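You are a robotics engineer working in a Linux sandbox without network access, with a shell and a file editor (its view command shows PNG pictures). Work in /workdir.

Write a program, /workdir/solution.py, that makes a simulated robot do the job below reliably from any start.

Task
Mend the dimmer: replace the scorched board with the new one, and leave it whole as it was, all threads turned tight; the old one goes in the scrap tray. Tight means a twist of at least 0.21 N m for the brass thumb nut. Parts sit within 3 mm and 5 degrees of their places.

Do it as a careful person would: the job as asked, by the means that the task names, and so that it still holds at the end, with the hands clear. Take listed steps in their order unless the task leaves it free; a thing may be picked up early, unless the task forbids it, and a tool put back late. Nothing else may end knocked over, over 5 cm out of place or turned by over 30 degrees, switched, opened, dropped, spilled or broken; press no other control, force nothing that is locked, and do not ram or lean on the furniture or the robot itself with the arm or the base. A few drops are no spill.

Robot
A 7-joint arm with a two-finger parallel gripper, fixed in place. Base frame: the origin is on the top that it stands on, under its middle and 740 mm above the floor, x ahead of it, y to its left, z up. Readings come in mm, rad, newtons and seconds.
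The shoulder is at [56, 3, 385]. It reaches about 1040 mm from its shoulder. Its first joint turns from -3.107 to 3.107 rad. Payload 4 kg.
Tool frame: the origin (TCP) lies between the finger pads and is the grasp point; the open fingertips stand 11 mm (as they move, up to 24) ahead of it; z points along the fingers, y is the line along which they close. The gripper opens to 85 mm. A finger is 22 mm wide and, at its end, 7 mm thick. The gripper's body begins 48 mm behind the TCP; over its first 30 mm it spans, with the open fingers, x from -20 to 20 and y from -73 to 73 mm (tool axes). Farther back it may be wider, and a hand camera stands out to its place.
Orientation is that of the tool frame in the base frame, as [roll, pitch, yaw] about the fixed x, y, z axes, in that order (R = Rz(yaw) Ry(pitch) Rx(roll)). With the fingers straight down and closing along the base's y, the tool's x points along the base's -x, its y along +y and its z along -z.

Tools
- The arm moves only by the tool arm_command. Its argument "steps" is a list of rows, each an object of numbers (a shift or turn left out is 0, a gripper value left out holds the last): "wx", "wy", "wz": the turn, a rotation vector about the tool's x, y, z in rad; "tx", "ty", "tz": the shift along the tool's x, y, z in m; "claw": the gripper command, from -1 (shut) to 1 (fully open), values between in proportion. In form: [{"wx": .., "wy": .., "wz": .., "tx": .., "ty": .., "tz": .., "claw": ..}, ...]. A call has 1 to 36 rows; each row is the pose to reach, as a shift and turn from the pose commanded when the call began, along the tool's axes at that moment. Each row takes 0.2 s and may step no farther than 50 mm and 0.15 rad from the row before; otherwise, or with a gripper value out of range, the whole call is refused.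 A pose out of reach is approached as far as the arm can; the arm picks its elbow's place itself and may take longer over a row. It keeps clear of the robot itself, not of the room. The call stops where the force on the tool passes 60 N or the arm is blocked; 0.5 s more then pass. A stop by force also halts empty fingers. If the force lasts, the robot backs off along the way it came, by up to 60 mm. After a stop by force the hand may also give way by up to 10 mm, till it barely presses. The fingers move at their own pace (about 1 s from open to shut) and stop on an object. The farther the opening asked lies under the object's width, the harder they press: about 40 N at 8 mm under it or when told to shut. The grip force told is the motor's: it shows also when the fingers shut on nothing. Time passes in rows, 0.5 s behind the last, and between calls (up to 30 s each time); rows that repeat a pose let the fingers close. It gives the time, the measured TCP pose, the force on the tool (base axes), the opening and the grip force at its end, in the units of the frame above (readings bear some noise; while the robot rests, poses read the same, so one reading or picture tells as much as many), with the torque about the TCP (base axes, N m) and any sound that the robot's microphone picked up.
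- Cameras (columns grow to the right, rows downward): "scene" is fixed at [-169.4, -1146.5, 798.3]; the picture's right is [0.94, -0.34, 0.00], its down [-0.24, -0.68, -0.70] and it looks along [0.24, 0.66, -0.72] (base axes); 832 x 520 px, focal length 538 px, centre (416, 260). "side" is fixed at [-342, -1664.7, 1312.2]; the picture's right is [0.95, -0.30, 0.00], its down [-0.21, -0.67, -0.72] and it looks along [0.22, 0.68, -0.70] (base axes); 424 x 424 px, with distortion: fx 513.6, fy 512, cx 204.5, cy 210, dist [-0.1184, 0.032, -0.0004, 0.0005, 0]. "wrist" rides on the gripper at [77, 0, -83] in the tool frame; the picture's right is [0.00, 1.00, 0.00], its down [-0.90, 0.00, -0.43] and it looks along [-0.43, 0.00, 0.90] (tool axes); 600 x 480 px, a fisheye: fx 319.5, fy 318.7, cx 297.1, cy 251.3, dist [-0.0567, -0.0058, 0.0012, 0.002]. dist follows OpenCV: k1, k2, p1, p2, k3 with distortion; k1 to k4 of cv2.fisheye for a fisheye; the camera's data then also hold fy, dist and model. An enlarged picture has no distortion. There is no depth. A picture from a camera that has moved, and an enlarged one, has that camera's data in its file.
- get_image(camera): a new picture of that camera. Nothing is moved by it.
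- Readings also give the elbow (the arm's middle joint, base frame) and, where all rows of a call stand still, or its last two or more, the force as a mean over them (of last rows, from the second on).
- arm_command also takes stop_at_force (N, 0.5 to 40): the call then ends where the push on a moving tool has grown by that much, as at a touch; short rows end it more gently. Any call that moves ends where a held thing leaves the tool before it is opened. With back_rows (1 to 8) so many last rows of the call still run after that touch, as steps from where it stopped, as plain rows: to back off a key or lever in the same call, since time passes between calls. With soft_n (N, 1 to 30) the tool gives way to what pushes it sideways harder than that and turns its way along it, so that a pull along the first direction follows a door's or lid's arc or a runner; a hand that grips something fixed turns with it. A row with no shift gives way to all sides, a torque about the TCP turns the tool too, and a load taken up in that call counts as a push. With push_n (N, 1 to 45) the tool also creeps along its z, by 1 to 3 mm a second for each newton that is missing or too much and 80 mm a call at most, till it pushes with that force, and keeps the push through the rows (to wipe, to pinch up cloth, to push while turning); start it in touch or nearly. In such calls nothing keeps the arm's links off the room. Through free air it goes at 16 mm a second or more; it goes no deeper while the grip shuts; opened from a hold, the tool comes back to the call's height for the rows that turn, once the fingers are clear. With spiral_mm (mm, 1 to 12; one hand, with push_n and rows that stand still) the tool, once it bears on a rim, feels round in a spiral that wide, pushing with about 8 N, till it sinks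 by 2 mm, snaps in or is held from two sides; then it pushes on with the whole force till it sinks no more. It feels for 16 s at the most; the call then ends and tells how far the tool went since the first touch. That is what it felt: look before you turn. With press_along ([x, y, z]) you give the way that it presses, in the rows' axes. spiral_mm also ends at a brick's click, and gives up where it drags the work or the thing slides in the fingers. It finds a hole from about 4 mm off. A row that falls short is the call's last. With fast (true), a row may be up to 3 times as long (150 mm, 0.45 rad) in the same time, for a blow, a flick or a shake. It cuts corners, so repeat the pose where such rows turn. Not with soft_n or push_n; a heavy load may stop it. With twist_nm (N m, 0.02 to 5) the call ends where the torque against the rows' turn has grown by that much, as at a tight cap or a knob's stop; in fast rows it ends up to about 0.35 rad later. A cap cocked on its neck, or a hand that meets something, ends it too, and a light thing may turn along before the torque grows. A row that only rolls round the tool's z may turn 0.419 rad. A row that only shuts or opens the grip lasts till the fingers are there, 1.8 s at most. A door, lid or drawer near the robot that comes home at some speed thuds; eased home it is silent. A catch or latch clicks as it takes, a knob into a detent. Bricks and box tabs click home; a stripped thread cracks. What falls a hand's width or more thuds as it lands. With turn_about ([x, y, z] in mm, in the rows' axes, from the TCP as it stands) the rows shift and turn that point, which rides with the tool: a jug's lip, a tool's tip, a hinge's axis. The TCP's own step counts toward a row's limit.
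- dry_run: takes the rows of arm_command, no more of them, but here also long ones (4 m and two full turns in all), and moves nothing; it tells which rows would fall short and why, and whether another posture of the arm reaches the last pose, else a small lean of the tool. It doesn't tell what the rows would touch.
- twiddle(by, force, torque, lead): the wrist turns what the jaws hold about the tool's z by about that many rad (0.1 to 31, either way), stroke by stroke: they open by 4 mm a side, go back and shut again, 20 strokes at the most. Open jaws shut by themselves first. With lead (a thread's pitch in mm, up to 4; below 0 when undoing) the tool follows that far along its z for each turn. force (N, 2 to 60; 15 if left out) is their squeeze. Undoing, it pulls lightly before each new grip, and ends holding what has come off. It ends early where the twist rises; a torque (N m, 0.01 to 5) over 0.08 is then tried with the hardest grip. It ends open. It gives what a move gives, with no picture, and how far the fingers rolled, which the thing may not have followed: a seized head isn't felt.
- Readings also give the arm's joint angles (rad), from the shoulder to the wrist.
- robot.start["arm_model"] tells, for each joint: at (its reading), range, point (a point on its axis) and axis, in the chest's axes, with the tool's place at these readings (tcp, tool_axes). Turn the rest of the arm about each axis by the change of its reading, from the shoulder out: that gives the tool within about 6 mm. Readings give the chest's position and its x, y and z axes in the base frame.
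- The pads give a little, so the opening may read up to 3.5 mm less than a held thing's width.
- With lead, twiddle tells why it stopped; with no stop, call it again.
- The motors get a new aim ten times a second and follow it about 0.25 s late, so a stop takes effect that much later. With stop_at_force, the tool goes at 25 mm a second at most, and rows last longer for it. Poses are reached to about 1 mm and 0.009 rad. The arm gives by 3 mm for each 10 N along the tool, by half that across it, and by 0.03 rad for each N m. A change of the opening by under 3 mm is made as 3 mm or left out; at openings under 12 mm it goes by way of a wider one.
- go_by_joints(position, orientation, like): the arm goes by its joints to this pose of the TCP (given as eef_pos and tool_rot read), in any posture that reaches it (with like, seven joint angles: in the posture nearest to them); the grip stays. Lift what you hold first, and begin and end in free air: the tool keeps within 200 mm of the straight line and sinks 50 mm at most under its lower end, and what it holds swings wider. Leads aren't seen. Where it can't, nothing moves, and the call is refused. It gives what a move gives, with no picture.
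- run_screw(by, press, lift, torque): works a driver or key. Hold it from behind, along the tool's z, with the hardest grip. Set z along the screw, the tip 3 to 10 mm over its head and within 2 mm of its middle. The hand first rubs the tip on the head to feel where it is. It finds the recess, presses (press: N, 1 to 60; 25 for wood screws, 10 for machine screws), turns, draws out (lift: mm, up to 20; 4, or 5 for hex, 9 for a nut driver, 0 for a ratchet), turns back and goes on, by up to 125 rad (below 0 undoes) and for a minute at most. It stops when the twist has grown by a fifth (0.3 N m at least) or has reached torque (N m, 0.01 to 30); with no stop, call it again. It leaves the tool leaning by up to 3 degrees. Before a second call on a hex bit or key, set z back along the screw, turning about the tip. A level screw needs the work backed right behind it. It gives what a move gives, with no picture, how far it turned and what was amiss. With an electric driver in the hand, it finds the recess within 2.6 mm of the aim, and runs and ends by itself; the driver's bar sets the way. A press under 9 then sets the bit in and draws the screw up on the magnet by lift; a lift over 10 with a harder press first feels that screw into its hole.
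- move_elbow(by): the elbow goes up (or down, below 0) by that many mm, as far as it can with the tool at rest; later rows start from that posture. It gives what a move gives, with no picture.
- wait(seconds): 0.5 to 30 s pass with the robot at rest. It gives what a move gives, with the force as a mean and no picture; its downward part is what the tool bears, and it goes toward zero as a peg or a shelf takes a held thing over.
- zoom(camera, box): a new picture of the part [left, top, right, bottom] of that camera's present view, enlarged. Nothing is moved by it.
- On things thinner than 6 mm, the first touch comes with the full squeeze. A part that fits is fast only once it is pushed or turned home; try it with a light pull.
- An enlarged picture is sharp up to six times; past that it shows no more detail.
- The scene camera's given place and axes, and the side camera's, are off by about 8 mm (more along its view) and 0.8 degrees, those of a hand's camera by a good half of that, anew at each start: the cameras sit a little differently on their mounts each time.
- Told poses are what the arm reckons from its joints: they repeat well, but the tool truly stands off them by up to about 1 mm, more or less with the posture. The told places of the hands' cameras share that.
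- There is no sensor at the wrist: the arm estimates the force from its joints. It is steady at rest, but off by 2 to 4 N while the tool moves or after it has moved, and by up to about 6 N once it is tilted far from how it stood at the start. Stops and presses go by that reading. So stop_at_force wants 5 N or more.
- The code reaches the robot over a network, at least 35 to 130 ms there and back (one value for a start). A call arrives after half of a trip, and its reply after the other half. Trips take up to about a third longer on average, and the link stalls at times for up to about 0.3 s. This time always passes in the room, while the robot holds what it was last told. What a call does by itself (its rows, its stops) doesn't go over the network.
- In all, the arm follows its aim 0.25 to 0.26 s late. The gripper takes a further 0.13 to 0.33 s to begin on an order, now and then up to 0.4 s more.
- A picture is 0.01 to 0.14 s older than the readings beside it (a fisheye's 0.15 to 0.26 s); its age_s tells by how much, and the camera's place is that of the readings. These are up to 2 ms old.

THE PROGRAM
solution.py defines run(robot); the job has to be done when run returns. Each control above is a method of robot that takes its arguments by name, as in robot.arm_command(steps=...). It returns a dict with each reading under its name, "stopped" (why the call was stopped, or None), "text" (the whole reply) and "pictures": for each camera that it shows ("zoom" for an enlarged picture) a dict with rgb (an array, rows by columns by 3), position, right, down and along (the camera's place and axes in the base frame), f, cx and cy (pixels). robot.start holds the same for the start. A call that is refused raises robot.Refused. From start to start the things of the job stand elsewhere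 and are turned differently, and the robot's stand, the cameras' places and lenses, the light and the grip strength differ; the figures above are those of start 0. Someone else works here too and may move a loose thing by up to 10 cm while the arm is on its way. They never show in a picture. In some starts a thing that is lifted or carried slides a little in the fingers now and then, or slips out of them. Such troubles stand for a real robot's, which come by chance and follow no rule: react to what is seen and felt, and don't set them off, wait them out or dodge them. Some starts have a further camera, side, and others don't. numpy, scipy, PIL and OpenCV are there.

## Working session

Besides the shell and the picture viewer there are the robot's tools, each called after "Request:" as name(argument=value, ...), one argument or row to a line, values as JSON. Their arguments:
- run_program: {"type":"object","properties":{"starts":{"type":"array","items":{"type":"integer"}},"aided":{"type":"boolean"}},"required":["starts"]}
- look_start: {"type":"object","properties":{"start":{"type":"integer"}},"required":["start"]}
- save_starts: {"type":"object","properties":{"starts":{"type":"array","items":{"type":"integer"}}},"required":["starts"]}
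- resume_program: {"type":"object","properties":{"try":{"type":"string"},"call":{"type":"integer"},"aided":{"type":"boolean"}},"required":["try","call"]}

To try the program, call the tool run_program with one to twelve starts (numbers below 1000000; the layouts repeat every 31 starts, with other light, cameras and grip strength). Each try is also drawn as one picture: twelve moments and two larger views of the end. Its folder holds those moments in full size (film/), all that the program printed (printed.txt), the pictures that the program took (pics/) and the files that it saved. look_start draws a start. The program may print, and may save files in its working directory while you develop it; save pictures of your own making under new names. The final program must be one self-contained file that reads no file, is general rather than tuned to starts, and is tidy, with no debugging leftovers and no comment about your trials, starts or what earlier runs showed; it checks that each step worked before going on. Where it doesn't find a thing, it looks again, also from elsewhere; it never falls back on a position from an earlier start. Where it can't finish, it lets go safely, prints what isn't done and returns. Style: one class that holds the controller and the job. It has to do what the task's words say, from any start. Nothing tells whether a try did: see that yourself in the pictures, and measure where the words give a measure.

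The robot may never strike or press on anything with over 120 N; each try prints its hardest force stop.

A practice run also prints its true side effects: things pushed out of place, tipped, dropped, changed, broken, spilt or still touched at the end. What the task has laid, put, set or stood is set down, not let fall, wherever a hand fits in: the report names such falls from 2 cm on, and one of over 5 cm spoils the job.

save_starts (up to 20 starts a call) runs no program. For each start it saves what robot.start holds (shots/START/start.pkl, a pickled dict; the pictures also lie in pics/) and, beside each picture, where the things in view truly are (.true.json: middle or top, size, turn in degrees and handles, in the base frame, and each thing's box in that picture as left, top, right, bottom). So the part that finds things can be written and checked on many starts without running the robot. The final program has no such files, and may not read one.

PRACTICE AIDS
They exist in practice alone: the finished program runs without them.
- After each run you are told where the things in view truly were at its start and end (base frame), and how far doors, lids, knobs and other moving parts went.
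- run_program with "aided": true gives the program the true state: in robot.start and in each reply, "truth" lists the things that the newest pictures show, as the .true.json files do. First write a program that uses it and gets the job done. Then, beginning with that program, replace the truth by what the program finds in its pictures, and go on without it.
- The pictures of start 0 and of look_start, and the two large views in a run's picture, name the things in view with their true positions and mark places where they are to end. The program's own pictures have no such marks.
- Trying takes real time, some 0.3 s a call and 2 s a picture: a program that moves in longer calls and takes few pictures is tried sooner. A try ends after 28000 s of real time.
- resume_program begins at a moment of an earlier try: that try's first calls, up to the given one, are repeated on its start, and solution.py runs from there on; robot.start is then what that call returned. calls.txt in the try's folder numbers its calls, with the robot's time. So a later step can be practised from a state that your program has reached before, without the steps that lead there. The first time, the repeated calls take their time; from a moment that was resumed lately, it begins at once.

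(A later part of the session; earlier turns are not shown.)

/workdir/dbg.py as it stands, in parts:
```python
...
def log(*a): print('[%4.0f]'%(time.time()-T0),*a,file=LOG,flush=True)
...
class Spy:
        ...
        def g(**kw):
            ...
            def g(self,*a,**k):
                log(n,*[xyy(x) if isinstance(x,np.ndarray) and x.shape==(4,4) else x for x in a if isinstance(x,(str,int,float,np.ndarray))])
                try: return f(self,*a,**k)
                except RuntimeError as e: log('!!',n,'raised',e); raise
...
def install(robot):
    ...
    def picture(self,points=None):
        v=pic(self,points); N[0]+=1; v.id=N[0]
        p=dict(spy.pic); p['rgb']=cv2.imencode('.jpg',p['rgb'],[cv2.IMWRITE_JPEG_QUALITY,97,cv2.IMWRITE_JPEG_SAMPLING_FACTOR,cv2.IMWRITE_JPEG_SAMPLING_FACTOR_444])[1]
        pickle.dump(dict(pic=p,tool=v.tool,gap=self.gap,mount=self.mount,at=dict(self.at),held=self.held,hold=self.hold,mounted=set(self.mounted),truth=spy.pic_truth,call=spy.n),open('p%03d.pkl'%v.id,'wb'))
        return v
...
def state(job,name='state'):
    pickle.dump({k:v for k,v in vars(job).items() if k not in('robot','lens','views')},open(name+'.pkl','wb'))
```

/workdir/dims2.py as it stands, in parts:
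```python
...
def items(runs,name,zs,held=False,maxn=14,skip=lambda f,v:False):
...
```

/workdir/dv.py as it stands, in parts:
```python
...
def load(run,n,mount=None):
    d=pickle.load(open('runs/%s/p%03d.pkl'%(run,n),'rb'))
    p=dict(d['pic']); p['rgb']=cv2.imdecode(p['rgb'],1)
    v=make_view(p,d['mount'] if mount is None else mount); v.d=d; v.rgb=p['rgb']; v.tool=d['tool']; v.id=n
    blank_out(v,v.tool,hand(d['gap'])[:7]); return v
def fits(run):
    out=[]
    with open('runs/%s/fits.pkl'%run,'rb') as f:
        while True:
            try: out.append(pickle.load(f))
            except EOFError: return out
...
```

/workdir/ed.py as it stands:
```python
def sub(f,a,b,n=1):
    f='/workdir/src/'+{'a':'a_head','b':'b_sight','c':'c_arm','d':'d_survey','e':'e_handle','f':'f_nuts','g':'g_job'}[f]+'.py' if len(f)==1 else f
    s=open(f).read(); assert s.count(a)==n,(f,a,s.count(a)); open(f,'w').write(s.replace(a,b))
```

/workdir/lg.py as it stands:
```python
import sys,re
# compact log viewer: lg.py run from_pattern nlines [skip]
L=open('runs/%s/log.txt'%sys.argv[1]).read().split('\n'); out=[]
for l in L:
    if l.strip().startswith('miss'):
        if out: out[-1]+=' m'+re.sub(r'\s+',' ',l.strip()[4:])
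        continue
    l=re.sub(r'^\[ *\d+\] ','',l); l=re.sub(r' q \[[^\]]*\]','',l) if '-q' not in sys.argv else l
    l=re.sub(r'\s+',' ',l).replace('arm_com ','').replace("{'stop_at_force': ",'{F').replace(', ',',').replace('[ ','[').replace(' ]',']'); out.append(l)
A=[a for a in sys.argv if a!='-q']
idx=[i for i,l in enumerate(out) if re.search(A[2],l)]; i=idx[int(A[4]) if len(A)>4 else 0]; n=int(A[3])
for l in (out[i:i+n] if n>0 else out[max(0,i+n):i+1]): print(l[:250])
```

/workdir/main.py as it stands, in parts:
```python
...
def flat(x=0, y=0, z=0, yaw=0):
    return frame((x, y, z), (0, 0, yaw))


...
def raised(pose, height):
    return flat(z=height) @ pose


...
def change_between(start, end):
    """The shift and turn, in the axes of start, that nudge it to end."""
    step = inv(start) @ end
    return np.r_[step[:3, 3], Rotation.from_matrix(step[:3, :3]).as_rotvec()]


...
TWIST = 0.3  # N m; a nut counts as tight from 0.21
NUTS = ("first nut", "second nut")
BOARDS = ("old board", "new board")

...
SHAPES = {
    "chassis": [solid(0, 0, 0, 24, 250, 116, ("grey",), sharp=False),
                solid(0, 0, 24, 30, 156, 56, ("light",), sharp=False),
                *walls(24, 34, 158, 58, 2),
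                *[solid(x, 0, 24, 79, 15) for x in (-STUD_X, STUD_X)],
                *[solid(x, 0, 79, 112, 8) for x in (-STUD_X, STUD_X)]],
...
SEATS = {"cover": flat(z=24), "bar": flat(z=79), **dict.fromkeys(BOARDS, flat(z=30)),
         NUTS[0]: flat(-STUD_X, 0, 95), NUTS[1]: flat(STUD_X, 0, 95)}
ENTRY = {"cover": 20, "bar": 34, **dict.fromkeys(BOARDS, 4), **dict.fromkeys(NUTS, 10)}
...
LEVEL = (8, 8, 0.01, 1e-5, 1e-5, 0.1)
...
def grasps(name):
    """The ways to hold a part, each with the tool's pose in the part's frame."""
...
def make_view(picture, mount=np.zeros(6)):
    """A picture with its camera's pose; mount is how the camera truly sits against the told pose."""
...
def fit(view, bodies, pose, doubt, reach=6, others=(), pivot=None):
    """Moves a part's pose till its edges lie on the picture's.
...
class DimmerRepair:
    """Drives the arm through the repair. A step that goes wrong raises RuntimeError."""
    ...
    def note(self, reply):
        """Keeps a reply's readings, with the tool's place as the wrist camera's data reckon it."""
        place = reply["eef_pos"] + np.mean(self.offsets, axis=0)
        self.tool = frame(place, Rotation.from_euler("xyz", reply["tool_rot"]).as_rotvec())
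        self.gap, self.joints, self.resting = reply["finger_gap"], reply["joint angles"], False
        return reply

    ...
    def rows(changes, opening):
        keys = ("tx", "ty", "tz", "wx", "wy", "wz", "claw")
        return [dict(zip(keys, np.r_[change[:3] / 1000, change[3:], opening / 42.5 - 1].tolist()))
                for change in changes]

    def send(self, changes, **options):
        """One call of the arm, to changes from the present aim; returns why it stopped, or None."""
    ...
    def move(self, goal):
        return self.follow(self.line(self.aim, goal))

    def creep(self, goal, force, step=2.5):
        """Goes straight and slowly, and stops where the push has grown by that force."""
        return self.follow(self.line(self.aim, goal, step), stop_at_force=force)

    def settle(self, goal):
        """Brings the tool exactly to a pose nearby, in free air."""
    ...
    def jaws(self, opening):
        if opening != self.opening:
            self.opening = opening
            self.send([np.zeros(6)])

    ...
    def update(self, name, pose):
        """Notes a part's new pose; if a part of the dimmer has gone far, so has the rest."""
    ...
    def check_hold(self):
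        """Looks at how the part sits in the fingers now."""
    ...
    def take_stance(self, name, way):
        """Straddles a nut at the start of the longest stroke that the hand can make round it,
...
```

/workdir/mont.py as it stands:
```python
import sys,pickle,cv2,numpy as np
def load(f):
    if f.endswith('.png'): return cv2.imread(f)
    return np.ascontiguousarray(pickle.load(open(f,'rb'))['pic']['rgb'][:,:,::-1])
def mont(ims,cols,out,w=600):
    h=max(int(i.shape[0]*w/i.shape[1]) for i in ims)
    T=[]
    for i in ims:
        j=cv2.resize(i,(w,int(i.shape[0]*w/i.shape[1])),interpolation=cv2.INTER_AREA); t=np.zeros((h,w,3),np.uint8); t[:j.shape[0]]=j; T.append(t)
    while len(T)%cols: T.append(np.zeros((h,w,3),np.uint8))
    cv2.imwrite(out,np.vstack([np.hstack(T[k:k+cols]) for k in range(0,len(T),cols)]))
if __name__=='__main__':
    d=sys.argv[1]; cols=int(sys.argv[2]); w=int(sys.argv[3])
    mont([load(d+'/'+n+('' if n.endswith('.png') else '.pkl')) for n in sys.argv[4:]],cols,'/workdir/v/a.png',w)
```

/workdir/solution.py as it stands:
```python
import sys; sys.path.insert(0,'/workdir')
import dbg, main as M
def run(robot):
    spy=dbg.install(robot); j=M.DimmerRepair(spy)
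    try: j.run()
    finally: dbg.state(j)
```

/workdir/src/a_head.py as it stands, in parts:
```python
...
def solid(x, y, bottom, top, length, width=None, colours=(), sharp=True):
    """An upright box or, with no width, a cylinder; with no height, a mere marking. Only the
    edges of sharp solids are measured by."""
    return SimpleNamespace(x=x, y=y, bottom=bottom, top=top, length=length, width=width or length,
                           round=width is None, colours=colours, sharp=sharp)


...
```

View /workdir/v/b.png

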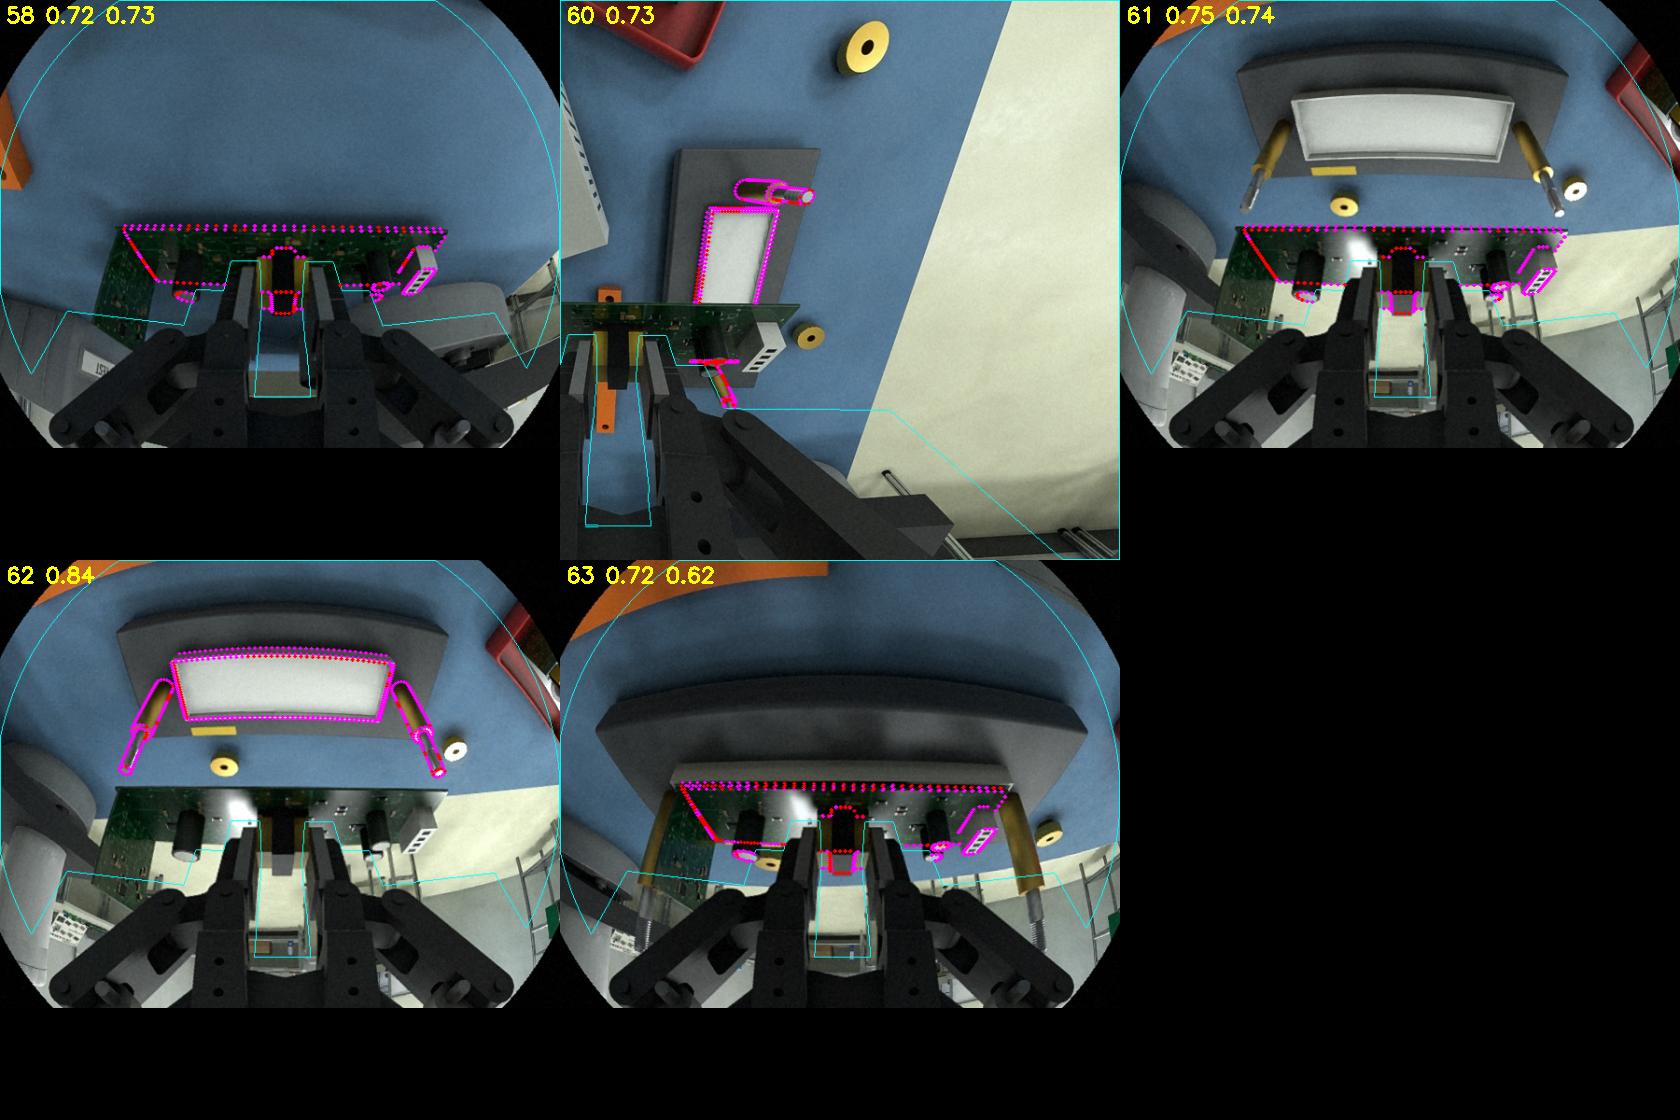

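View /workdir/v/a.png

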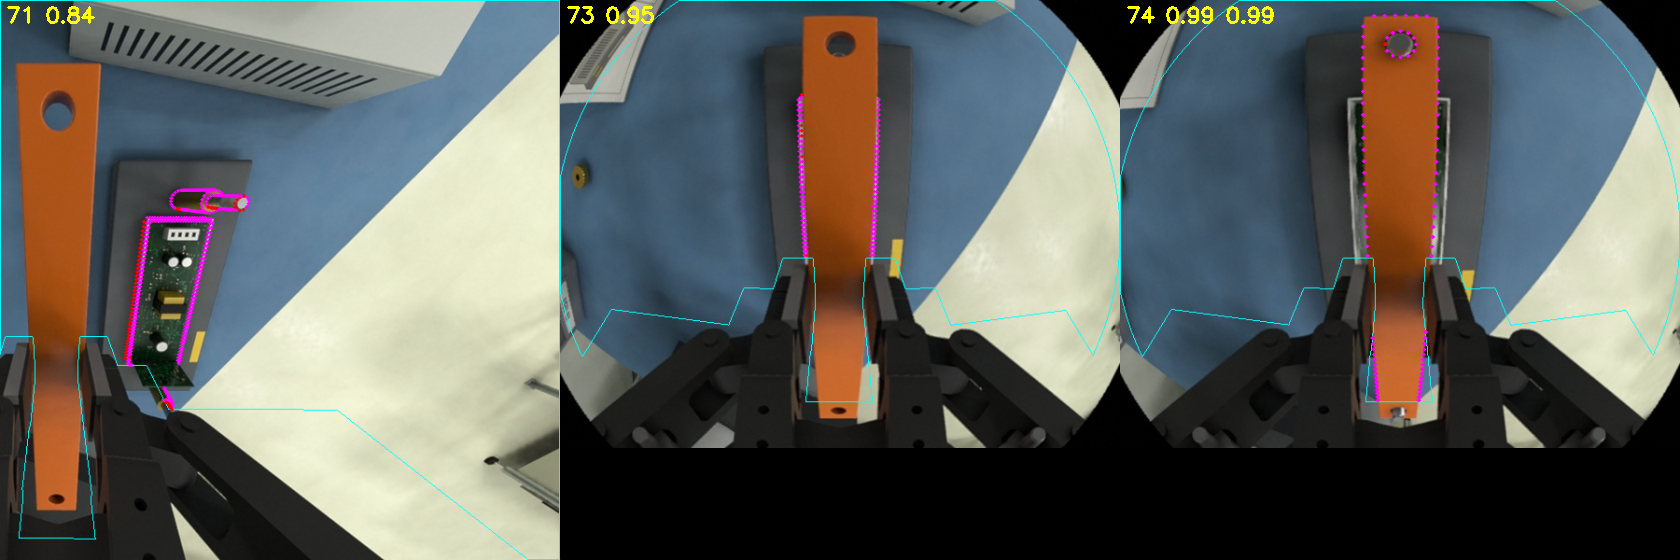

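```bash
cd /workdir && cat >> dbg.py <<'EOF'
def revive(robot,run,n):
    """the job as it stood at picture n of that run (resume at the call printed by callof)"""
    spy=install(robot); j=M.DimmerRepair.__new__(M.DimmerRepair)
    vars(j).update(pickle.load(open('/workdir/runs/%s/state.pkl'%run,'rb')))
    d=pickle.load(open('/workdir/runs/%s/p%03d.pkl'%(run,n),'rb'))
    for k in ('mount','at','held','hold','mounted'): setattr(j,k,d[k])
    j.robot=spy; j.lens=M.make_view(robot.get_image(camera='wrist')['pictures']['wrist'])
    j.note(robot.wait(seconds=0.5)); j.aim=j.tool; j.opening=0 if j.held else round(j.gap)
    if j.held: j.grasp=min(M.grasps(j.held),key=lambda g:np.abs((g.pose@j.hold-np.eye(4))*[100,100,100,1]).sum())
    vars(j).update(d.get('more',{}))
    return j
EOF
python - <<'EOF'
from ed import sub
sub('/workdir/dbg.py',"truth=spy.pic_truth,call=spy.n)","truth=spy.pic_truth,call=spy.n,more={k:v for k,v in vars(self).items() if k in('grasp','opening','aim','spots','seen_hold')})")
import pickle
for r,n in (('018_start0',73),('018_start1',86),('018_start22',62)):
    print(r,pickle.load(open('runs/%s/p%03d.pkl'%(r,n),'rb'))['call'])
EOF
sed -n 322,326p runs/018_start0/calls.txt
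cat > x1.py <<'EOF'
import sys; sys.path.insert(0,'/workdir')
import dbg, main as M, numpy as np
from main import *
def trial(j,goal,off):
    name=j.held; entry=ENTRY[name]; g=goal@flat(off[0],off[1],0,np.radians(off[2]))
    above=lambda h: raised(g,h)@inv(j.hold)
    gap=lambda: (j.tool@j.hold)[2,3]-goal[2,3]
    dbg.log('TRIAL',off)
    j.move(above(entry+6)); j.settle(above(entry+4)); hist=[]
    for k in range(4):
        j.creep(raised(j.aim,-2.5-gap()),5,1.25); hist.append('c%.1f'%gap())
        if gap()<1: break
        r=j.robot.arm_command(steps=j.rows([np.zeros(6)]*3,0),push_n=6,spiral_mm=3,press_along=(-j.aim[2,:3]).tolist()); j.note(r); j.aim=j.tool
        hist.append('s%.1f'%gap()); dbg.log('TEXT',[x for x in r['text'].split('\n') if 'spiral' in x or 'felt' in x or 'touch' in x])
        if gap()<1: break
    h=j.hold; j.check_hold()
    print(off,hist,'hold change',(change_between(h,j.hold)*[1,1,1,57,57,57]).round(1),'at',(change_between(goal,j.tool@j.hold)*[1,1,1,57,57,57]).round(1))
    j.creep(raised(j.aim,entry+8-gap()),25,5); j.check_hold()
def run(robot):
    p=robot.start['eef_pos']
    run,n,chassis=('018_start0',73,flat(43.8,-325.7,0,np.radians(-60.93))) if p[0]<100 else ('018_start1',86,flat(406.1,-481,0,np.radians(146.36))) if p[1]<0 else ('018_start22',62,flat(407.4,109.7,0,np.radians(-7.9)))
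    j=dbg.revive(robot,run,n); goal=chassis@SEATS[j.held]
    if j.held=='new board':
        j.hold=inv(j.grasp.pose); j.check_hold=lambda:None
    for off in [(0,0,0),(1.3,0,0),(0,-1.3,0),(0,0,0.6),(-2.2,0,0),(0,2.2,0),(1.5,1.5,-0.4)]:
        trial(j,goal,off)
EOF
cp x1.py solution.py
```

```text
018_start0 324
018_start1 385
018_start22 283
322 513.7 s wait
323 513.8 s get_image
324 514.0 s get_image
325 515.9 s arm_command
326 516.7 s arm_command
```

Request:
resume_program(
  try="018_start0",
  call=324,
)

```text
start 0: the program ran to its end; ended at 650 s after 78 calls; force stops 0; side effects: su bar is still touched; picture: runs/019_start0/film.png
truly, at the start (base frame, mm): dimmer chassis middle [43.0, -326.0, 57.0], turned -61.0 degrees; new board middle [237.0, -263.0, 24.0], turned -89.0 degrees; vented cover middle [43.0, -326.0, 72.0], turned -61.0 degrees; brass thumb nut middle [-3.0, -244.0, 103.0], turned -61.0 degrees; brass thumb nut middle [89.0, -408.0, 103.0], turned -61.0 degrees; scrap top [160.0, -775.0, 4.0], turned -101.0 degrees
truly, at the end (base frame, mm): dimmer chassis middle [43.0, -326.0, 57.0], turned -61.0 degrees; new board middle [43.0, -326.0, 54.0], turned -61.0 degrees; orange retaining bar middle [44.0, -326.0, 127.0], turned -61.0 degrees; vented cover middle [135.0, -532.0, 48.0], turned 20.0 degrees; brass thumb nut middle [332.0, -208.0, 8.0], turned -53.0 degrees; brass thumb nut middle [9.0, -676.0, 8.0], turned 15.0 degrees; scorched board middle [160.0, -774.0, 28.0], turned -101.0 degrees; scrap top [160.0, -775.0, 4.0], turned -101.0 degrees; leaflet middle [404.0, -512.0, 133.0], turned -84.0 degrees
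(0, 0, 0) ['c-1.0'] hold change [-0.3 -0.1  1.  -0.   0.1 -0. ] at [-0.7  0.2  0.1  0.3  0.1  0.1]
(1.3, 0, 0) ['c33.5', 's-0.7'] hold change [-0.2 -0.   0.7  0.  -0.2 -0. ] at [ 0.8  0.  -0.  -0.1  0.1 -0.4]
(0, -1.3, 0) ['c15.4', 's-0.8'] hold change [-0.2 -0.   0.7  0.   0.7 -0. ] at [ 0.9 -0.1 -0.1 -0.7  0.1  0.4]
(0, 0, 0.6) ['c32.2', 's-0.5'] hold change [-0.2  0.   0.6 -0.   1.1  0.1] at [0.5 0.3 0.1 0.1 0.1 0.4]
(-2.2, 0, 0) ['c33.5', 's15.4', 'c15.4', 's-0.6'] hold change [-0.1 -0.   0.7  0.   0.3  0. ] at [-0.7 -0.6  0.2 -0.   0.3 -0. ]
(0, 2.2, 0) ['c32.7', 's7.9', 'c7.9', 's-0.4'] hold change [ 0.   0.   0.5  0.  -0.3  0. ] at [-0.6  0.4  0.1  0.3  0.1 -0.1]
(1.5, 1.5, -0.4) ['c33.2', 's-0.6'] hold change [-0.1 -0.   0.6 -0.   0.2 -0.1] at [ 0.9  0.5 -0.  -0.1  0.1  0.2]
```

Request:
resume_program(
  try="018_start1",
  call=385,
)

```text
start 1: the program ran to its end; ended at 856 s after 85 calls; force stops 0; side effects: su cover is still touched; picture: runs/020_start1/film.png
truly, at the start (base frame, mm): dimmer chassis middle [406.0, -481.0, 57.0], turned 146.0 degrees; new board middle [168.0, -467.0, 24.0], turned -14.0 degrees; vented cover middle [406.0, -481.0, 72.0], turned 146.0 degrees; brass thumb nut middle [484.0, -533.0, 103.0], turned 146.0 degrees; brass thumb nut middle [328.0, -429.0, 103.0], turned 146.0 degrees; scrap top [14.0, -279.0, 4.0], turned 153.0 degrees; leaflet middle [-63.0, -611.0, 133.0], turned 134.0 degrees; scrap tray middle [14.0, -279.0, 13.0], turned 153.0 degrees; masking tape middle [-284.0, -361.0, 13.0], turned 135.0 degrees
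truly, at the end (base frame, mm): dimmer chassis middle [406.0, -481.0, 57.0], turned 146.0 degrees; new board middle [406.0, -481.0, 54.0], turned 146.0 degrees; orange retaining bar middle [406.0, -482.0, 85.0], turned 146.0 degrees; vented cover middle [407.0, -481.0, 100.0], turned 146.0 degrees; brass thumb nut middle [136.0, -567.0, 8.0], turned -81.0 degrees; brass thumb nut middle [224.0, -226.0, 8.0], turned 108.0 degrees; scorched board middle [14.0, -280.0, 28.0], turned -27.0 degrees; scrap top [14.0, -279.0, 4.0], turned 153.0 degrees
(0, 0, 0) ['c0.0'] hold change [ 0.2 -0.2 -0.4 -0.1 -0.2  0.1] at [ 0.4 -0.5 -0.2  0.1 -0.1 -0.2]
(1.3, 0, 0) ['c-0.0'] hold change [ 0.1  0.2 -0.2  0.2 -0.2  0.1] at [ 0.6  0.3 -0.2  0.2  0.1  0.2]
(0, -1.3, 0) ['c1.8', 's-0.9'] hold change [-0.4 -0.2  0.6 -0.2  0.6  0.2] at [ 0.4 -0.7 -0.4 -0.   0.  -0.1]
(0, 0, 0.6) ['c3.0', 's-0.1'] hold change [ 0.5 -0.  -0.1 -0.  -0.5 -0.4] at [ 1.3 -0.2 -0.2  0.   0.   0.5]
(-2.2, 0, 0) ['c21.1', 's3.1', 'c2.9', 's-0.2'] hold change [-4.6 -0.1  0.2  0.   3.4  0.5] at [ 1.2 -0.2 -0.2  0.   0.1 -0.4]
(0, 2.2, 0) ['c21.1', 's1.9', 'c1.8', 's-0.4'] hold change [-4.2 -0.2  0.2 -0.1  3.  -0.3] at [-0.3 -0.2 -0.4  0.3  0.   0.5]
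(1.5, 1.5, -0.4) ['c3.6', 's-0.2'] hold change [-1.2  0.2 -0.1  0.   0.9  0.2] at [-0.3 -1.  -0.4 -0.3  0.1 -0. ]
```

Request:
resume_program(
  try="018_start22",
  call=283,
)

```text
start 22: the program ran to its end; ended at 554 s after 34 calls; force stops 0; side effects: su board is still touched; picture: runs/021_start22/film.png
truly, at the start (base frame, mm): dimmer chassis middle [407.0, 109.0, 57.0], turned -8.0 degrees; new board middle [139.0, 131.0, 24.0], turned -89.0 degrees; vented cover middle [407.0, 109.0, 72.0], turned -8.0 degrees; brass thumb nut middle [314.0, 122.0, 103.0], turned -8.0 degrees; brass thumb nut middle [501.0, 96.0, 103.0], turned -8.0 degrees; scrap top [707.0, 129.0, 4.0], turned -30.0 degrees; leaflet middle [422.0, 445.0, 133.0], turned 4.0 degrees; scrap tray middle [707.0, 129.0, 13.0], turned -30.0 degrees
truly, at the end (base frame, mm): dimmer chassis middle [408.0, 109.0, 57.0], turned -8.0 degrees; new board middle [408.0, 109.0, 67.0], turned -8.0 degrees; orange retaining bar middle [315.0, 241.0, 6.0], turned 170.0 degrees; vented cover middle [585.0, 278.0, 48.0], turned 10.0 degrees; brass thumb nut middle [585.0, 9.0, 8.0], turned 137.0 degrees; brass thumb nut middle [334.0, 9.0, 8.0], turned -31.0 degrees; scorched board middle [708.0, 128.0, 28.0], turned -30.0 degrees; scrap top [707.0, 129.0, 4.0], turned -30.0 degrees; scrap tray middle [707.0, 129.0, 13.0], turned -30.0 degrees; leaflet middle [422.0, 445.0, 133.0], turned 4.0 degrees
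(0, 0, 0) ['c-0.4'] hold change [-0.  0.  0. -0.  0.  0.] at [-0.  -0.9 -0.4 -0.  -0.1 -0.2]
(1.3, 0, 0) ['c1.7', 's-0.4'] hold change [-0.  0.  0. -0.  0.  0.] at [-0.5 -0.7 -0.4 -0.1 -0.2  0.7]
(0, -1.3, 0) ['c-0.4'] hold change [-0.  0.  0. -0.  0.  0.] at [ 0.1 -1.4 -0.4 -0.1 -0.2  0.3]
(0, 0, 0.6) ['c-0.6'] hold change [-0.  0.  0. -0.  0.  0.] at [ 0.2 -0.4 -0.6 -0.  -0.2  0.3]
(-2.2, 0, 0) ['c3.5', 's-0.5'] hold change [-0.  0.  0. -0.  0.  0.] at [ 0.1 -0.8 -0.5 -1.  -0.1 -0.5]
(0, 2.2, 0) ['c4.0', 's-0.8'] hold change [-0.  0.  0. -0.  0.  0.] at [-0.8 -1.5 -0.8 -0.5  0.1 -0.3]
(1.5, 1.5, -0.4) ['c3.9', 's-0.6'] hold change [-0.  0.  0. -0.  0.  0.] at [-0.2 -1.  -0.6 -1.5  0.5 -0.6]
```

```bash
cd /workdir && cat > /tmp/t.py <<'EOF'
from dv import *
for run,true in (('018_start1',flat(406.1,-481,0,np.radians(146.36))),('018_start0',flat(43.8,-325.7,0,np.radians(-60.93))),('018_start7',flat(133,-655.3,0,np.radians(75.0))),('018_start9',None)):
    for f in fits(run):
        if f['name']!='chassis': continue
        d=pickle.load(open('runs/%s/p%03d.pkl'%(run,f['id']),'rb'))
        if d['held']!='cover': continue
        if true is None: true=f['prior']
        v=load(run,f['id']-1)
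        held=[(v.tool@d['hold'],b) for b in SHAPES['cover']]
        both=SHAPES['chassis']+[solid(b.x,b.y,b.bottom+79,b.top+79,b.length,None if b.round else b.width) for b in SHAPES['bar']]
        c=lambda p:(change_between(true,p)*[1,1,1,57,57,57])[[0,1,5]]
        r=fit(v,SHAPES['chassis'],f['prior'],LEVEL,9,f['others']); r2=fit(v,both,f['prior'],LEVEL,9,held); r3=fit(v,SHAPES['bar'],f['prior']@SEATS['bar'],LEVEL,9,held)
        print(run,f['id'],'zoom',c(f['pose']),'fish',c(r.pose),'%.2f'%r.quality,'both',c(r2.pose),'%.2f'%r2.quality,'bar',c(r3.pose),'%.2f'%r3.quality)
EOF
python /tmp/t.py
```

```text
018_start1 85 zoom [ 0.72 -3.04  1.19] fish [ 0.44 -0.76 -0.18] 0.91 both [ 0.4  -0.33 -0.23] 0.89 bar [ 0.37 -0.23 -0.15] 0.93
018_start1 89 zoom [ 4.43 -2.93  0.06] fish [ 0.82 -0.4  -0.16] 0.79 both [ 0.53  0.   -0.08] 0.87 bar [0.18 0.11 0.02] 0.97
018_start1 93 zoom [ 1.03 -3.06  1.39] fish [ 0.6  -0.78  0.01] 0.86 both [ 0.39 -0.22 -0.07] 0.88 bar [ 0.19 -0.12 -0.  ] 0.97
018_start1 97 zoom [ 2.18 -3.12  0.82] fish [ 0.94 -0.71 -0.17] 0.80 both [ 0.65 -0.25 -0.07] 0.87 bar [ 0.14 -0.12  0.05] 0.96
018_start1 101 zoom [ 1.41 -3.05  0.99] fish [ 0.42 -0.62 -0.1 ] 0.78 both [ 0.24 -0.22 -0.08] 0.86 bar [-0.09 -0.1   0.03] 0.97
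018_start0 91 zoom [-0.14  0.4  -0.05] fish [-0.6   0.58  0.22] 0.71 both [ 0.08 -0.21 -0.02] 0.75 bar [-0.09 -0.41 -0.06] 0.84
018_start7 86 zoom [-0.7  -0.93 -0.19] fish [-1.99 -2.32 -0.45] 0.68 both [-0.43 -0.08  0.03] 0.67 bar [-0.71 -0.06 -0.02] 0.92
018_start9 81 zoom [ 0.51  1.04 -0.1 ] fish [0.81 1.23 0.03] 0.74 both [ 0.46  1.17 -0.03] 0.79 bar [-0.21  1.17 -0.12] 0.96
```

```bash
cd /workdir && python lg.py 018_start9 'put_on first nut' 200 0 | awk '!(/fit p/ && $2==p){print} {p=$2}' | cut -c1-235 | awk 'NR<8||NR>22' | head -62; ls runs/018_start9 | grep -v '^p[0-9]'
```

```text
put_on first nut
locate first nut
 #385 10 t 643.9 [670.3,27.4,109.9] F [0.4,-0.4,1.0] gap 38.4 0.1  m [-0.4 0.7 0.7 -3.4 -4.2 1. ]
 search [85] 3 140 score 0.89 [678. 27. 0. 0.] was [675. 27. 0. 0.] 0.1s
 fit p086 nut q 1.00 n 74 [675.41 26.78 -0. 0.01] change [0.41 -0.22 -0. 0. 0. 0.01]
pick first nut
 #389 1 t 646.9 [670.3,27.5,109.9] F [0.7,-0.7,1.3] gap 49.6 0.0  m [-0.4 0.8 0.7 -3.4 -4.2 -1. ]
set_down chassis
locate cover
 #407 13 t 666.1 [572.9,192.6,286.9] F [0.0,-0.8,0.2] gap 30.0 43.9  m [ 0.3 -0.4 0.7 2.4 0.9 -0.8]
 search [89] 25 140 score 0.53 [498.13 111.04 0. -29.86] was [495.13 111.04 0. -29.86] 0.4s
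 fit p090 cover q 1.00 n 203 [495.12 110.97 24. -29.84] change [0.03 -0.07 -0. 0. -0. 0.03]
 #411 13 t 672.8 [412.8,157.0,170.0] F [0.4,0.3,0.6] gap 30.0 43.5  m [-0.1 -0.7 -0.2 2. 3.5 -2.4]
 fit p091 nut HELD q 0.96 n 51 [413.18 157.19 143.46 29.92] change [-0.15 -0.01 -0.14 0.05 0.05 -0.]
 fit p092 stud q 1.00 n 34 [413.01 157.78 95. 30.16] change [-0.47 0.32 -0. -0. 0. 0.]
 #415 6 {F9} t 676.0 [412.5,157.3,144.8] F [1.3,-0.1,1.0] gap 30.0 44.2  m [ 0. -0.5 0.5 2.3 4.8 -2.4]
 #416 1 t 676.9 [412.4,157.3,144.4] F [1.3,-0.1,1.1] gap 30.0 44.3  m [-0.1 -0.5 0.1 2.3 4.8 -2.4]
 #417 1 t 677.7 [412.5,157.3,144.5] F [1.3,0.0,1.2] gap 30.0 43.7  m [ 0. -0.5 0.2 2.3 4.8 -2.4]
 #418 1 t 678.5 [413.0,158.0,144.4] F [1.1,-0.5,0.6] gap 30.0 44.0  m [ 0.5 0.2 0.1 -4.1 -2.5 5.5]
 #419 1 t 679.2 [412.0,158.8,143.9] F [1.1,0.2,0.3] gap 30.0 43.9  m [-0.5 1. -0.4 -4.1 -2.4 -2.5]
 #420 7 {F6} t 681.5 [412.1,157.6,129.1] F [-0.1,-0.8,1.2] gap 30.0 44.2 ["stopped in row 7: the force on the tool changed by as much as was asked; the commanded pose now lies on the row's line,as far along as the tool got"] m [-0.4 -0
 fit p093 nut HELD q 0.98 n 51 [412.63 157.48 102.23 29.86] change [0.12 0.03 0.34 0.1 0.22 -0.]
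 #423 1 t 684.0 [412.1,157.7,129.2] F [1.0,-0.2,0.9] gap 49.6 0.0  m [0. 0.1 0.1 0.9 0.5 6. ]
 #424 2 t 685.1 [412.5,157.8,184.7] F [0.9,-0.9,0.2] gap 49.6 0.0  m [0.4 0.2 0.6 0.9 0.5 6. ]
 fit p094 nut q 1.00 n 75 [413. 157.63 102.59 30.16] change [-0.08 -0.12 -0.42 -0. 0. 0.]
tighten first nut
take_stance first nut -1
 #427 19 t 690.9 [412.9,157.4,184.8] F [0.4,0.3,0.8] gap 49.6 0.0  m [ 0.4 -0.3 0.2 6.9 -3.1 7.4]
 fit p095 nut q 1.00 n 75 [413.24 157.64 102.68 155.88] change [-0.27 0.03 -0.32 -0. -0. 0.]
 #430 1 t 693.3 [413.1,157.2,157.4] F [0.5,-0.2,0.6] gap 49.6 0.0  m [ 0.3 -0.4 0.1 5.3 3.1 5.4]
 #431 1 t 694.1 [413.1,157.2,157.3] F [0.5,-0.2,0.6] gap 49.6 0.1  m [ 0.3 -0.4 0. 4.5 1.3 5.4]
 #432 1 t 694.9 [412.8,158.4,157.7] F [0.3,0.1,0.7] gap 49.6 0.0  m [ 0. 0.8 0.4 0.6 -2.5 -1.5]
 #433 1 t 695.6 [413.4,157.4,157.3] F [0.4,0.3,1.3] gap 49.6 0.0  m [ 0.6 -0.2 0. 0.6 -2.5 -1.5]
 #434 6 {F10} t 697.5 [412.4,157.5,129.0] F [1.6,-0.4,1.4] gap 49.6 0.0  m [-0.4 -0.1 -0.3 0.6 -2.5 -1.5]
 #435 1 t 698.2 [412.5,157.6,129.0] F [1.5,-0.4,1.3] gap 49.6 0.0  m [-0.3 0. -0.3 0.6 -2.5 -1.5]
 #436 13 t 703.1 [412.5,157.8,128.1] F [0.4,-1.3,1.6] gap 29.5 10.1  m [-0.3 0.2 -0.2 0.5 1.5 -0.5]
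 #437 13 t 707.5 [412.5,157.9,128.4] F [-0.1,-0.5,1.6] gap 38.8 0.1  m [-0.3 0.3 0.1 -0.4 0.2 0.5]
 #438 13 t 712.0 [412.3,157.7,127.1] F [-0.2,-0.4,1.7] gap 30.0 10.7  m [-0.5 0.1 -0.3 -0.1 -0.4 -0.5]
 #439 13 t 716.4 [412.6,158.1,128.1] F [1.4,0.2,1.8] gap 38.4 0.0  m [-0.2 0.5 0.7 -4.1 -0.4 5.4]
 #440 13 t 720.8 [412.5,157.8,126.1] F [0.0,-1.7,0.3] gap 29.5 11.5  m [-0.3 0.2 -0.4 3.7 -1.6 -7.6]
 #441 13 t 725.2 [412.6,157.9,125.9] F [1.7,-1.3,0.8] gap 39.2 0.0  m [-0.2 0.3 -0.6 -1.9 -0.3 3.4]
 #442 13 t 729.6 [412.5,158.0,125.6] F [0.4,-1.1,0.6] gap 28.8 6.4  m [-0.3 0.4 0. 2.4 -2.4 -7.6]
 #443 13 t 734.0 [412.3,157.8,125.8] F [0.4,-0.2,0.1] gap 38.8 0.0  m [-0.5 0.2 0.2 3.1 3. 3.4]
 #444 13 t 738.4 [412.3,157.4,124.4] F [0.6,-1.0,1.0] gap 29.5 9.9  m [-0.5 -0.2 -0.3 7.2 -0.6 -5.5]
 #445 13 t 742.9 [413.1,157.8,124.8] F [0.8,-0.6,-0.1] gap 38.8 0.1  m [ 0.3 0.2 0.1 0.6 -2.5 0.5]
 #446 13 t 747.3 [412.4,157.8,123.5] F [0.7,-1.2,2.2] gap 30.0 10.4  m [-0.4 0.2 -0.3 0.5 1.5 -3.5]
 #447 13 t 751.7 [412.7,157.9,124.3] F [0.2,-1.7,0.6] gap 38.4 0.0  m [-0.1 0.3 0.5 -0.2 -4.3 0.5]
 #448 13 t 756.1 [412.5,157.8,122.5] F [0.5,-1.3,1.3] gap 29.5 11.3  m [-0.3 0.2 -0.3 0.5 1.5 -7.5]
 #449 13 t 760.5 [412.5,157.3,122.8] F [0.5,-0.7,0.8] gap 38.8 0.0  m [-0.3 -0.3 -0. -0.6 2.5 0.5]
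 #450 13 t 764.9 [412.6,158.0,122.0] F [1.0,-1.8,0.6] gap 28.8 7.6  m [-0.2 0.4 0.1 3. 2.8 -8.5]
 #451 13 t 769.3 [412.9,158.0,122.2] F [0.4,-0.5,0.4] gap 38.4 0.0  m [ 0.1 0.4 0.3 2.3 1.2 -1.6]
 #452 13 t 773.8 [412.2,157.3,122.0] F [-1.1,-3.9,1.6] gap 30.0 11.2  m [-0.6 -0.3 0.4 -4. -2.5 -5.5]
 #453 13 t 778.2 [412.9,158.1,121.8] F [1.9,-0.1,-1.0] gap 39.2 0.1  m [0.1 0.5 0.2 2.7 2.1 2.4]
 #454 13 t 782.6 [412.4,158.3,121.8] F [0.7,-1.3,0.6] gap 30.0 12.8  m [-0.4 0.7 0.2 1.1 3.4 1.5]
 #455 13 t 787.0 [413.0,157.9,121.7] F [0.8,-1.0,0.6] gap 39.2 0.0  m [ 0.2 0.3 0.1 -1.2 -1.7 5.4]
 #456 2 t 788.1 [412.3,157.5,176.7] F [0.3,-0.6,1.0] gap 39.2 0.2  m [-0.5 -0.1 0.1 -0.4 -2. -1.5]
take_stance first nut -1
 #457 1 t 789.5 [412.4,157.6,176.5] F [0.3,-0.5,1.1] gap 49.1 0.0  m [-0.4 0. -0.1 -0.4 -2. -1.5]
 #458 3 t 790.7 [412.4,157.6,176.5] F [0.3,-0.6,1.0] gap 49.1 0.2  m [-0.4 0. -0.1 -0.4 -2. -1. ]
 fit p096 nut q 1.00 n 70 [412.61 157.07 94.68 155.84] change [0.35 0.78 -0.32 -0. -0. 0.]
 #461 1 t 792.8 [411.5,156.9,149.9] F [0.2,-0.4,1.1] gap 49.1 0.1  m [-0.6 -0.1 0.3 -0.4 -2. -1. ]
 #462 1 t 793.6 [411.5,157.0,149.5] F [-0.1,-0.5,1.4] gap 49.1 0.0  m [-0.6 -0. -0.1 -0.4 -2. -1. ]
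calls.txt
film
film.png
fits.pkl
log.txt
pics
printed.txt
solution.py
state.pkl
```

```bash
cd /workdir && for s in 9 0 7; do echo == $s; python lg.py 018_start$s 'tighten first' 400 0 | grep -B1 -A3 twist_nm | cut -c1-250 | grep -v '^--'; python lg.py 018_start$s 'tighten first' 400 0 | grep 'fit p.* nut q' | cut -c1-100; done; python lg.py 018_start7 'held thing left' -8 0 | cut -c1-200
```

```text
== 9
 #465 1 t 797.0 [412.6,157.1,121.4] F [0.7,0.4,0.6] gap 49.1 0.0  m [ 0.5 0.1 -0.2 -0.4 -2. -1. ]
 #466 6 {'twist_nm': 0.3} t 799.1 [412.7,156.4,121.0] F [0.8,-0.3,0.8] gap 28.8 43.6 ['stopped in row 3: the torque grew by the amount asked; the commanded pose is now the measured one'] m [ 0.6 -0.6 -0.6 -2.2 -0.8 1624. ]
 #467 1 t 800.3 [412.7,156.6,120.9] F [0.2,-0.1,0.5] gap 38.8 0.1  m [ 0. 0.2 -0.1 -0.9 0.8 14. ]
 #468 3 t 801.5 [411.5,157.1,121.6] F [-0.6,-1.5,0.9] gap 38.8 0.0  m [-0.6 0.1 0. 0.7 -2.5 13. ]
 #469 1 t 802.3 [412.6,157.9,121.8] F [2.0,-0.8,1.4] gap 38.8 0.0  m [ 0.5 0.9 0.2 -5.1 2.3 3. ]
 #554 1 t 975.1 [575.7,63.9,120.9] F [0.6,-0.5,1.0] gap 49.1 0.0  m [ 0.3 -0.1 -0.7 0.6 6.1 0.2]
 #555 6 {'twist_nm': 0.3} t 977.1 [575.7,63.3,121.1] F [1.7,-0.2,1.2] gap 29.3 43.6 ['stopped in row 3: the torque grew by the amount asked; the commanded pose is now the measured one'] m [ 0.3 -0.7 -0.5 1. 3.9 1588.2]
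 #556 1 t 978.3 [575.6,63.9,121.0] F [1.0,0.5,1.7] gap 38.8 0.0  m [-0.1 0.6 -0.1 -0. -0. 19. ]
 #557 3 t 979.6 [575.6,64.1,121.1] F [0.7,-0.1,1.0] gap 38.8 0.1  m [ 0.2 0.1 -0.5 -2.5 -0.5 20.2]
 #558 1 t 980.4 [575.2,64.2,122.2] F [1.6,-0.2,0.5] gap 38.8 0.1  m [-0.2 0.2 0.6 -2.5 -0.5 9.2]
 fit p095 nut q 1.00 n 75 [413.24 157.64 102.68 155.88] change [-0.27 0.03 -0.32 -0. -0. 0.]
 fit p096 nut q 1.00 n 70 [412.61 157.07 94.68 155.84] change [0.35 0.78 -0.32 -0. -0. 0.]
 fit p098 nut q 0.99 n 74 [747.32 26.18 -0. -89.97] change [0.82 0.32 -0. -0. 0. 0.03]
 fit p099 nut q 1.00 n 75 [747.34 26.24 -0. -89.98] change [-0.06 0.02 0. -0. 0. -0.]
 fit p106 nut q 1.00 n 74 [575.65 64.17 102.41 0.34] change [-0.44 0.02 -0.59 -0. 0. 0.]
 fit p107 nut q 0.99 n 75 [575.72 64.08 102.35 138.88] change [0.23 0.29 -0.65 0. -0. 0.]
 fit p108 nut q 1.00 n 72 [575.86 64. 95.04 138.87] change [-0.15 -0.03 0.04 0. 0. -0.]
== 0
 #486 1 t 769.6 [-1.8,-243.1,122.3] F [-2.2,-2.2,0.3] gap 49.6 0.1  m [-0.2 0.3 0.6 1.5 -1.5 -1.4]
 #487 6 {'twist_nm': 0.3} t 771.3 [-2.1,-243.0,121.5] F [-1.0,-1.3,0.7] gap 29.2 39.8 ['stopped in row 3: the torque grew by the amount asked; the commanded pose is now the measured one'] m [ -0.5 0.4 -0.2 0.5 -2.9 1854.6]
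 #488 1 t 772.9 [-2.3,-243.2,122.5] F [0.3,-2.1,-0.7] gap 39.2 0.1  m [-0.2 -0.2 1. -2. -0.9 -0. ]
 #489 1 t 773.7 [-1.1,-243.5,122.2] F [-1.4,-1.2,0.3] gap 39.2 0.3  m [ 0.5 -0.1 0.5 2.3 -1. -5.4]
 #490 1 t 774.5 [-1.9,-243.3,122.2] F [0.4,-2.0,0.2] gap 39.2 0.0  m [-0.3 0.1 0.5 -0.1 -1.2 2.6]
 #580 1 t 947.4 [89.6,-407.7,122.0] F [0.4,-2.2,1.1] gap 49.2 0.0  m [-0.2 -0.2 -0.2 -4.7 2.3 -1.4]
 #581 6 {'twist_nm': 0.3} t 949.2 [89.6,-407.5,121.1] F [-1.3,-1.1,0.0] gap 28.8 39.8 ['stopped in row 3: the torque grew by the amount asked; the commanded pose is now the measured one'] m [ -0.2 0. -1.1 -1.3 -2. 1636.6]
 #582 1 t 950.6 [89.9,-407.6,121.1] F [-0.1,-2.6,0.7] gap 38.8 0.0  m [ 0.3 -0.1 0. 0.9 0.5 6. ]
 #583 2 t 951.7 [89.9,-407.6,122.7] F [1.1,-1.1,-0.2] gap 38.8 0.1  m [ 0.1 -0.1 0.5 0.3 -2.5 9.6]
 #584 1 t 952.5 [90.0,-407.5,122.6] F [1.2,-1.1,-0.2] gap 38.8 0.1  m [ 0.2 0. 0.4 1.9 -1. 7.6]
 fit p105 nut q 0.99 n 74 [-1.68 -243.37 102.6 27.58] change [0.39 0.41 -0.4 0. -0. -0.]
 fit p106 nut q 0.99 n 69 [-0.98 -243.13 94.67 27.58] change [0.74 -0.11 -0.33 -0. -0. -0.]
 fit p108 nut q 0.97 n 74 [9.49 -675.8 -0. -89.97] change [0.8 0.49 -0. -0. -0. 0.03]
 fit p109 nut q 1.00 n 74 [9.59 -675.6 -0. -89.95] change [-0.2 0.1 -0. 0. 0. 0.03]
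 fit p116 nut q 0.99 n 74 [89.79 -407.4 102.26 -91.01] change [-0.37 -0.12 -0.75 0. 0. 0.]
 fit p117 nut q 0.96 n 74 [89.76 -407.15 103.04 45.99] change [0.36 0.54 0.04 -0. -0. -0.]
 fit p118 nut q 1.00 n 74 [90.37 -407.27 95.56 45.97] change [0.34 -0.53 0.56 -0. -0. -0.]
== 7
 #536 1 t 1041.5 [104.6,-745.6,124.1] F [-2.2,-1.2,-0.1] gap 49.2 0.2  m [ 0.1 -0.5 -0.3 -0.1 -1.7 3. ]
 #537 15 {'twist_nm': 0.3} t 1043.3 [105.2,-744.3,124.0] F [-0.1,-1.5,-0.4] gap 28.8 35.3 ['stopped in row 3: the torque grew by the amount asked; the commanded pose is now the measured one'] m [ -5.4 -0.6 -0.2 -0.3 -3.8 1836.2]
 #538 1 t 1044.9 [105.2,-744.3,123.8] F [-1.2,-1.2,0.0] gap 38.4 0.0  m [ 0. -0. -0.2 -0. 0. 10. ]
 #539 1 t 1045.7 [103.9,-745.4,124.7] F [-0.7,-1.5,-0.7] gap 38.4 0.0  m [-0.7 -0.1 0.5 0.8 -1.3 8.7]
 #540 1 t 1046.5 [105.2,-745.1,124.1] F [-0.8,-1.3,-0.8] gap 38.4 0.0  m [ 0.6 0.2 -0.1 0.8 -1.3 6.7]
 #639 1 t 1250.9 [157.2,-564.7,122.0] F [-0.1,0.4,-0.4] gap 49.2 0.0  m [-0.4 -0.1 0.2 -1. -1.2 1.1]
 #640 6 {'twist_nm': 0.3} t 1252.9 [157.4,-564.5,121.5] F [0.6,-0.1,0.1] gap 28.8 35.9 ['stopped in row 3: the torque grew by the amount asked; the commanded pose is now the measured one'] m [ -0.2 0.1 -0.3 3.7 -5. 1804.1]
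 #641 1 t 1254.1 [157.2,-564.7,122.7] F [0.4,0.1,-0.3] gap 39.2 0.0  m [-0.2 -0.2 1.2 0. -0. -0. ]
 #642 1 t 1254.9 [157.6,-564.4,122.7] F [-1.0,-1.1,-0.7] gap 39.2 0.0  m [-0. 0.2 0.9 -2.8 -3.6 1.1]
 #643 4 t 1257.1 [157.5,-564.5,121.5] F [-0.2,0.9,0.4] gap 29.1 36.1  m [-0.1 0.1 -0.3 1.3 -3.1 19.1]
 fit p100 nut q 0.99 n 73 [108.55 -746.57 102.91 -23.21] change [-0.33 -0.68 -0.1 -0. 0. 0.]
 fit p101 nut q 0.99 n 71 [108.54 -746.96 95.82 -23.25] change [0.15 -0.36 0.82 -0. -0. -0.]
 fit p103 nut q 1.00 n 76 [-62.9 -531.28 -0. 0.01] change [0.1 -0.28 -0. 0. 0. 0.01]
 fit p104 nut q 0.99 n 74 [-62.97 -531.43 -0. 0.03] change [-0.07 -0.15 -0. 0. -0. 0.01]
 fit p111 nut q 0.97 n 75 [157.48 -565.04 102.5 -75.15] change [-0.47 -0.11 -0.5 -0. -0. 0.]
 fit p112 nut q 0.96 n 74 [157.82 -565.01 102.58 51.59] change [0.43 0.19 -0.43 -0. -0. -0.]
 fit p113 nut q 0.96 n 70 [157.95 -565.01 94.95 51.6] change [0.07 -0.1 -0.05 -0. -0. -0.]
 fit p114 nut q 0.96 n 70 [158.02 -564.94 95.23 51.62] change [0.11 -0.01 0.23 0. -0. -0.]
 #601 13 t 1152.3 [157.4,-564.5,124.4] F [-0.5,1.1,-0.8] gap 29.6 8.6  m [-0.4 0.1 -0.1 -0.9 -1.3 1.1]
 #602 13 t 1157.3 [157.8,-565.2,124.9] F [0.1,-0.9,-0.1] gap 38.8 0.1  m [ 0. -0.6 0.4 -2.5 0.9 2.3]
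 #603 13 t 1162.2 [157.5,-564.3,123.4] F [-1.8,1.5,0.2] gap 30.0 8.9  m [-0.3 0.3 -0.2 -0.6 -2.7 1.1]
 #604 13 t 1167.2 [157.5,-564.9,123.7] F [-0.6,-0.6,-0.7] gap 38.4 0.1  m [-0.3 -0.3 0.1 -0.9 -0.3 1.3]
 #605 13 t 1172.3 [156.9,-564.1,122.7] F [-5.0,0.1,-0.9] gap 28.8 7.7  m [-0.9 0.5 0. 3.2 3.2 -3.9]
 #606 13 t 1177.2 [157.1,-565.4,123.4] F [-0.3,-0.8,-0.6] gap 38.4 0.1  m [-0.7 -0.8 0.7 -4.5 -0. 7.3]
 #607 13 t 1182.0 [157.5,-564.3,121.7] F [-2.4,3.2,0.5] gap 29.6 8.3  m [-0.3 0.3 -0.1 3. -4.9 -1.8]
 #608 13 t 1187.1 [157.8,-565.1,121.6] F [-1.4,-0.1,0.2] gap 38.8 0.1  m [ 0. -0.5 -0.2 -2.1 -1.9 5.3]
 #609 13 t 1192.0 [159.3,-565.5,121.7] F [1.5,-1.9,-0.4] gap 29.6 9.4 ['stopped in row 13: the held thing left the tool; the commanded pose is now the measured one'] m [ 1.5 -0.9 0.2 0.2 0.3 6.1]
```

```bash
cd /workdir && tail -3 runs/018_start9/calls.txt; ls runs/018_start9/p*.pkl | tail -1; cat > x2.py <<'EOF'
import sys; sys.path.insert(0,'/workdir')
import dbg, main as M, numpy as np
from main import *
def yaw(robot):
    t=robot.get_image(camera='wrist')['truth']
    return [(o['middle'],o.get('turn',o.get('turn_deg'))) for o in t if 'nut' in o.get('name','')] if isinstance(t,list) else str(t)[:600]
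def run(robot):
    j=dbg.revive(robot,'018_start9',108); name='second nut'
    print(str(robot.get_image(camera='wrist')['truth'])[:700])
    for tw in (0.3,0.2,0.1):
        a=j.aim; s=j.send([np.r_[0,0,0,0,0,0.38*k] for k in range(6)],twist_nm=tw); print('air',tw,s,change_between(a,j.tool)[5].round(2)); j.move(a)
    grasp,stroke=j.take_stance(name,-1); j.jaws(0); a=j.aim
    for k in range(14):
        r=j.note(j.robot.arm_command(steps=j.rows([np.r_[0,0,0,0,0,0.02]]*3,0)))
        t=robot.get_image(camera='wrist')['truth']
        print(k,'tool %.1f'%np.degrees(change_between(a,j.tool)[5]),'torque',r['torque'],[[v for kk,v in o.items() if 'turn' in kk] for o in t if 'nut' in str(o)[:80]])
    j.jaws(50)
EOF
cp x2.py solution.py
```

```text
563 987.9 s arm_command
564 988.7 s arm_command
565 991.1 s arm_command
runs/018_start9/p108.pkl
```

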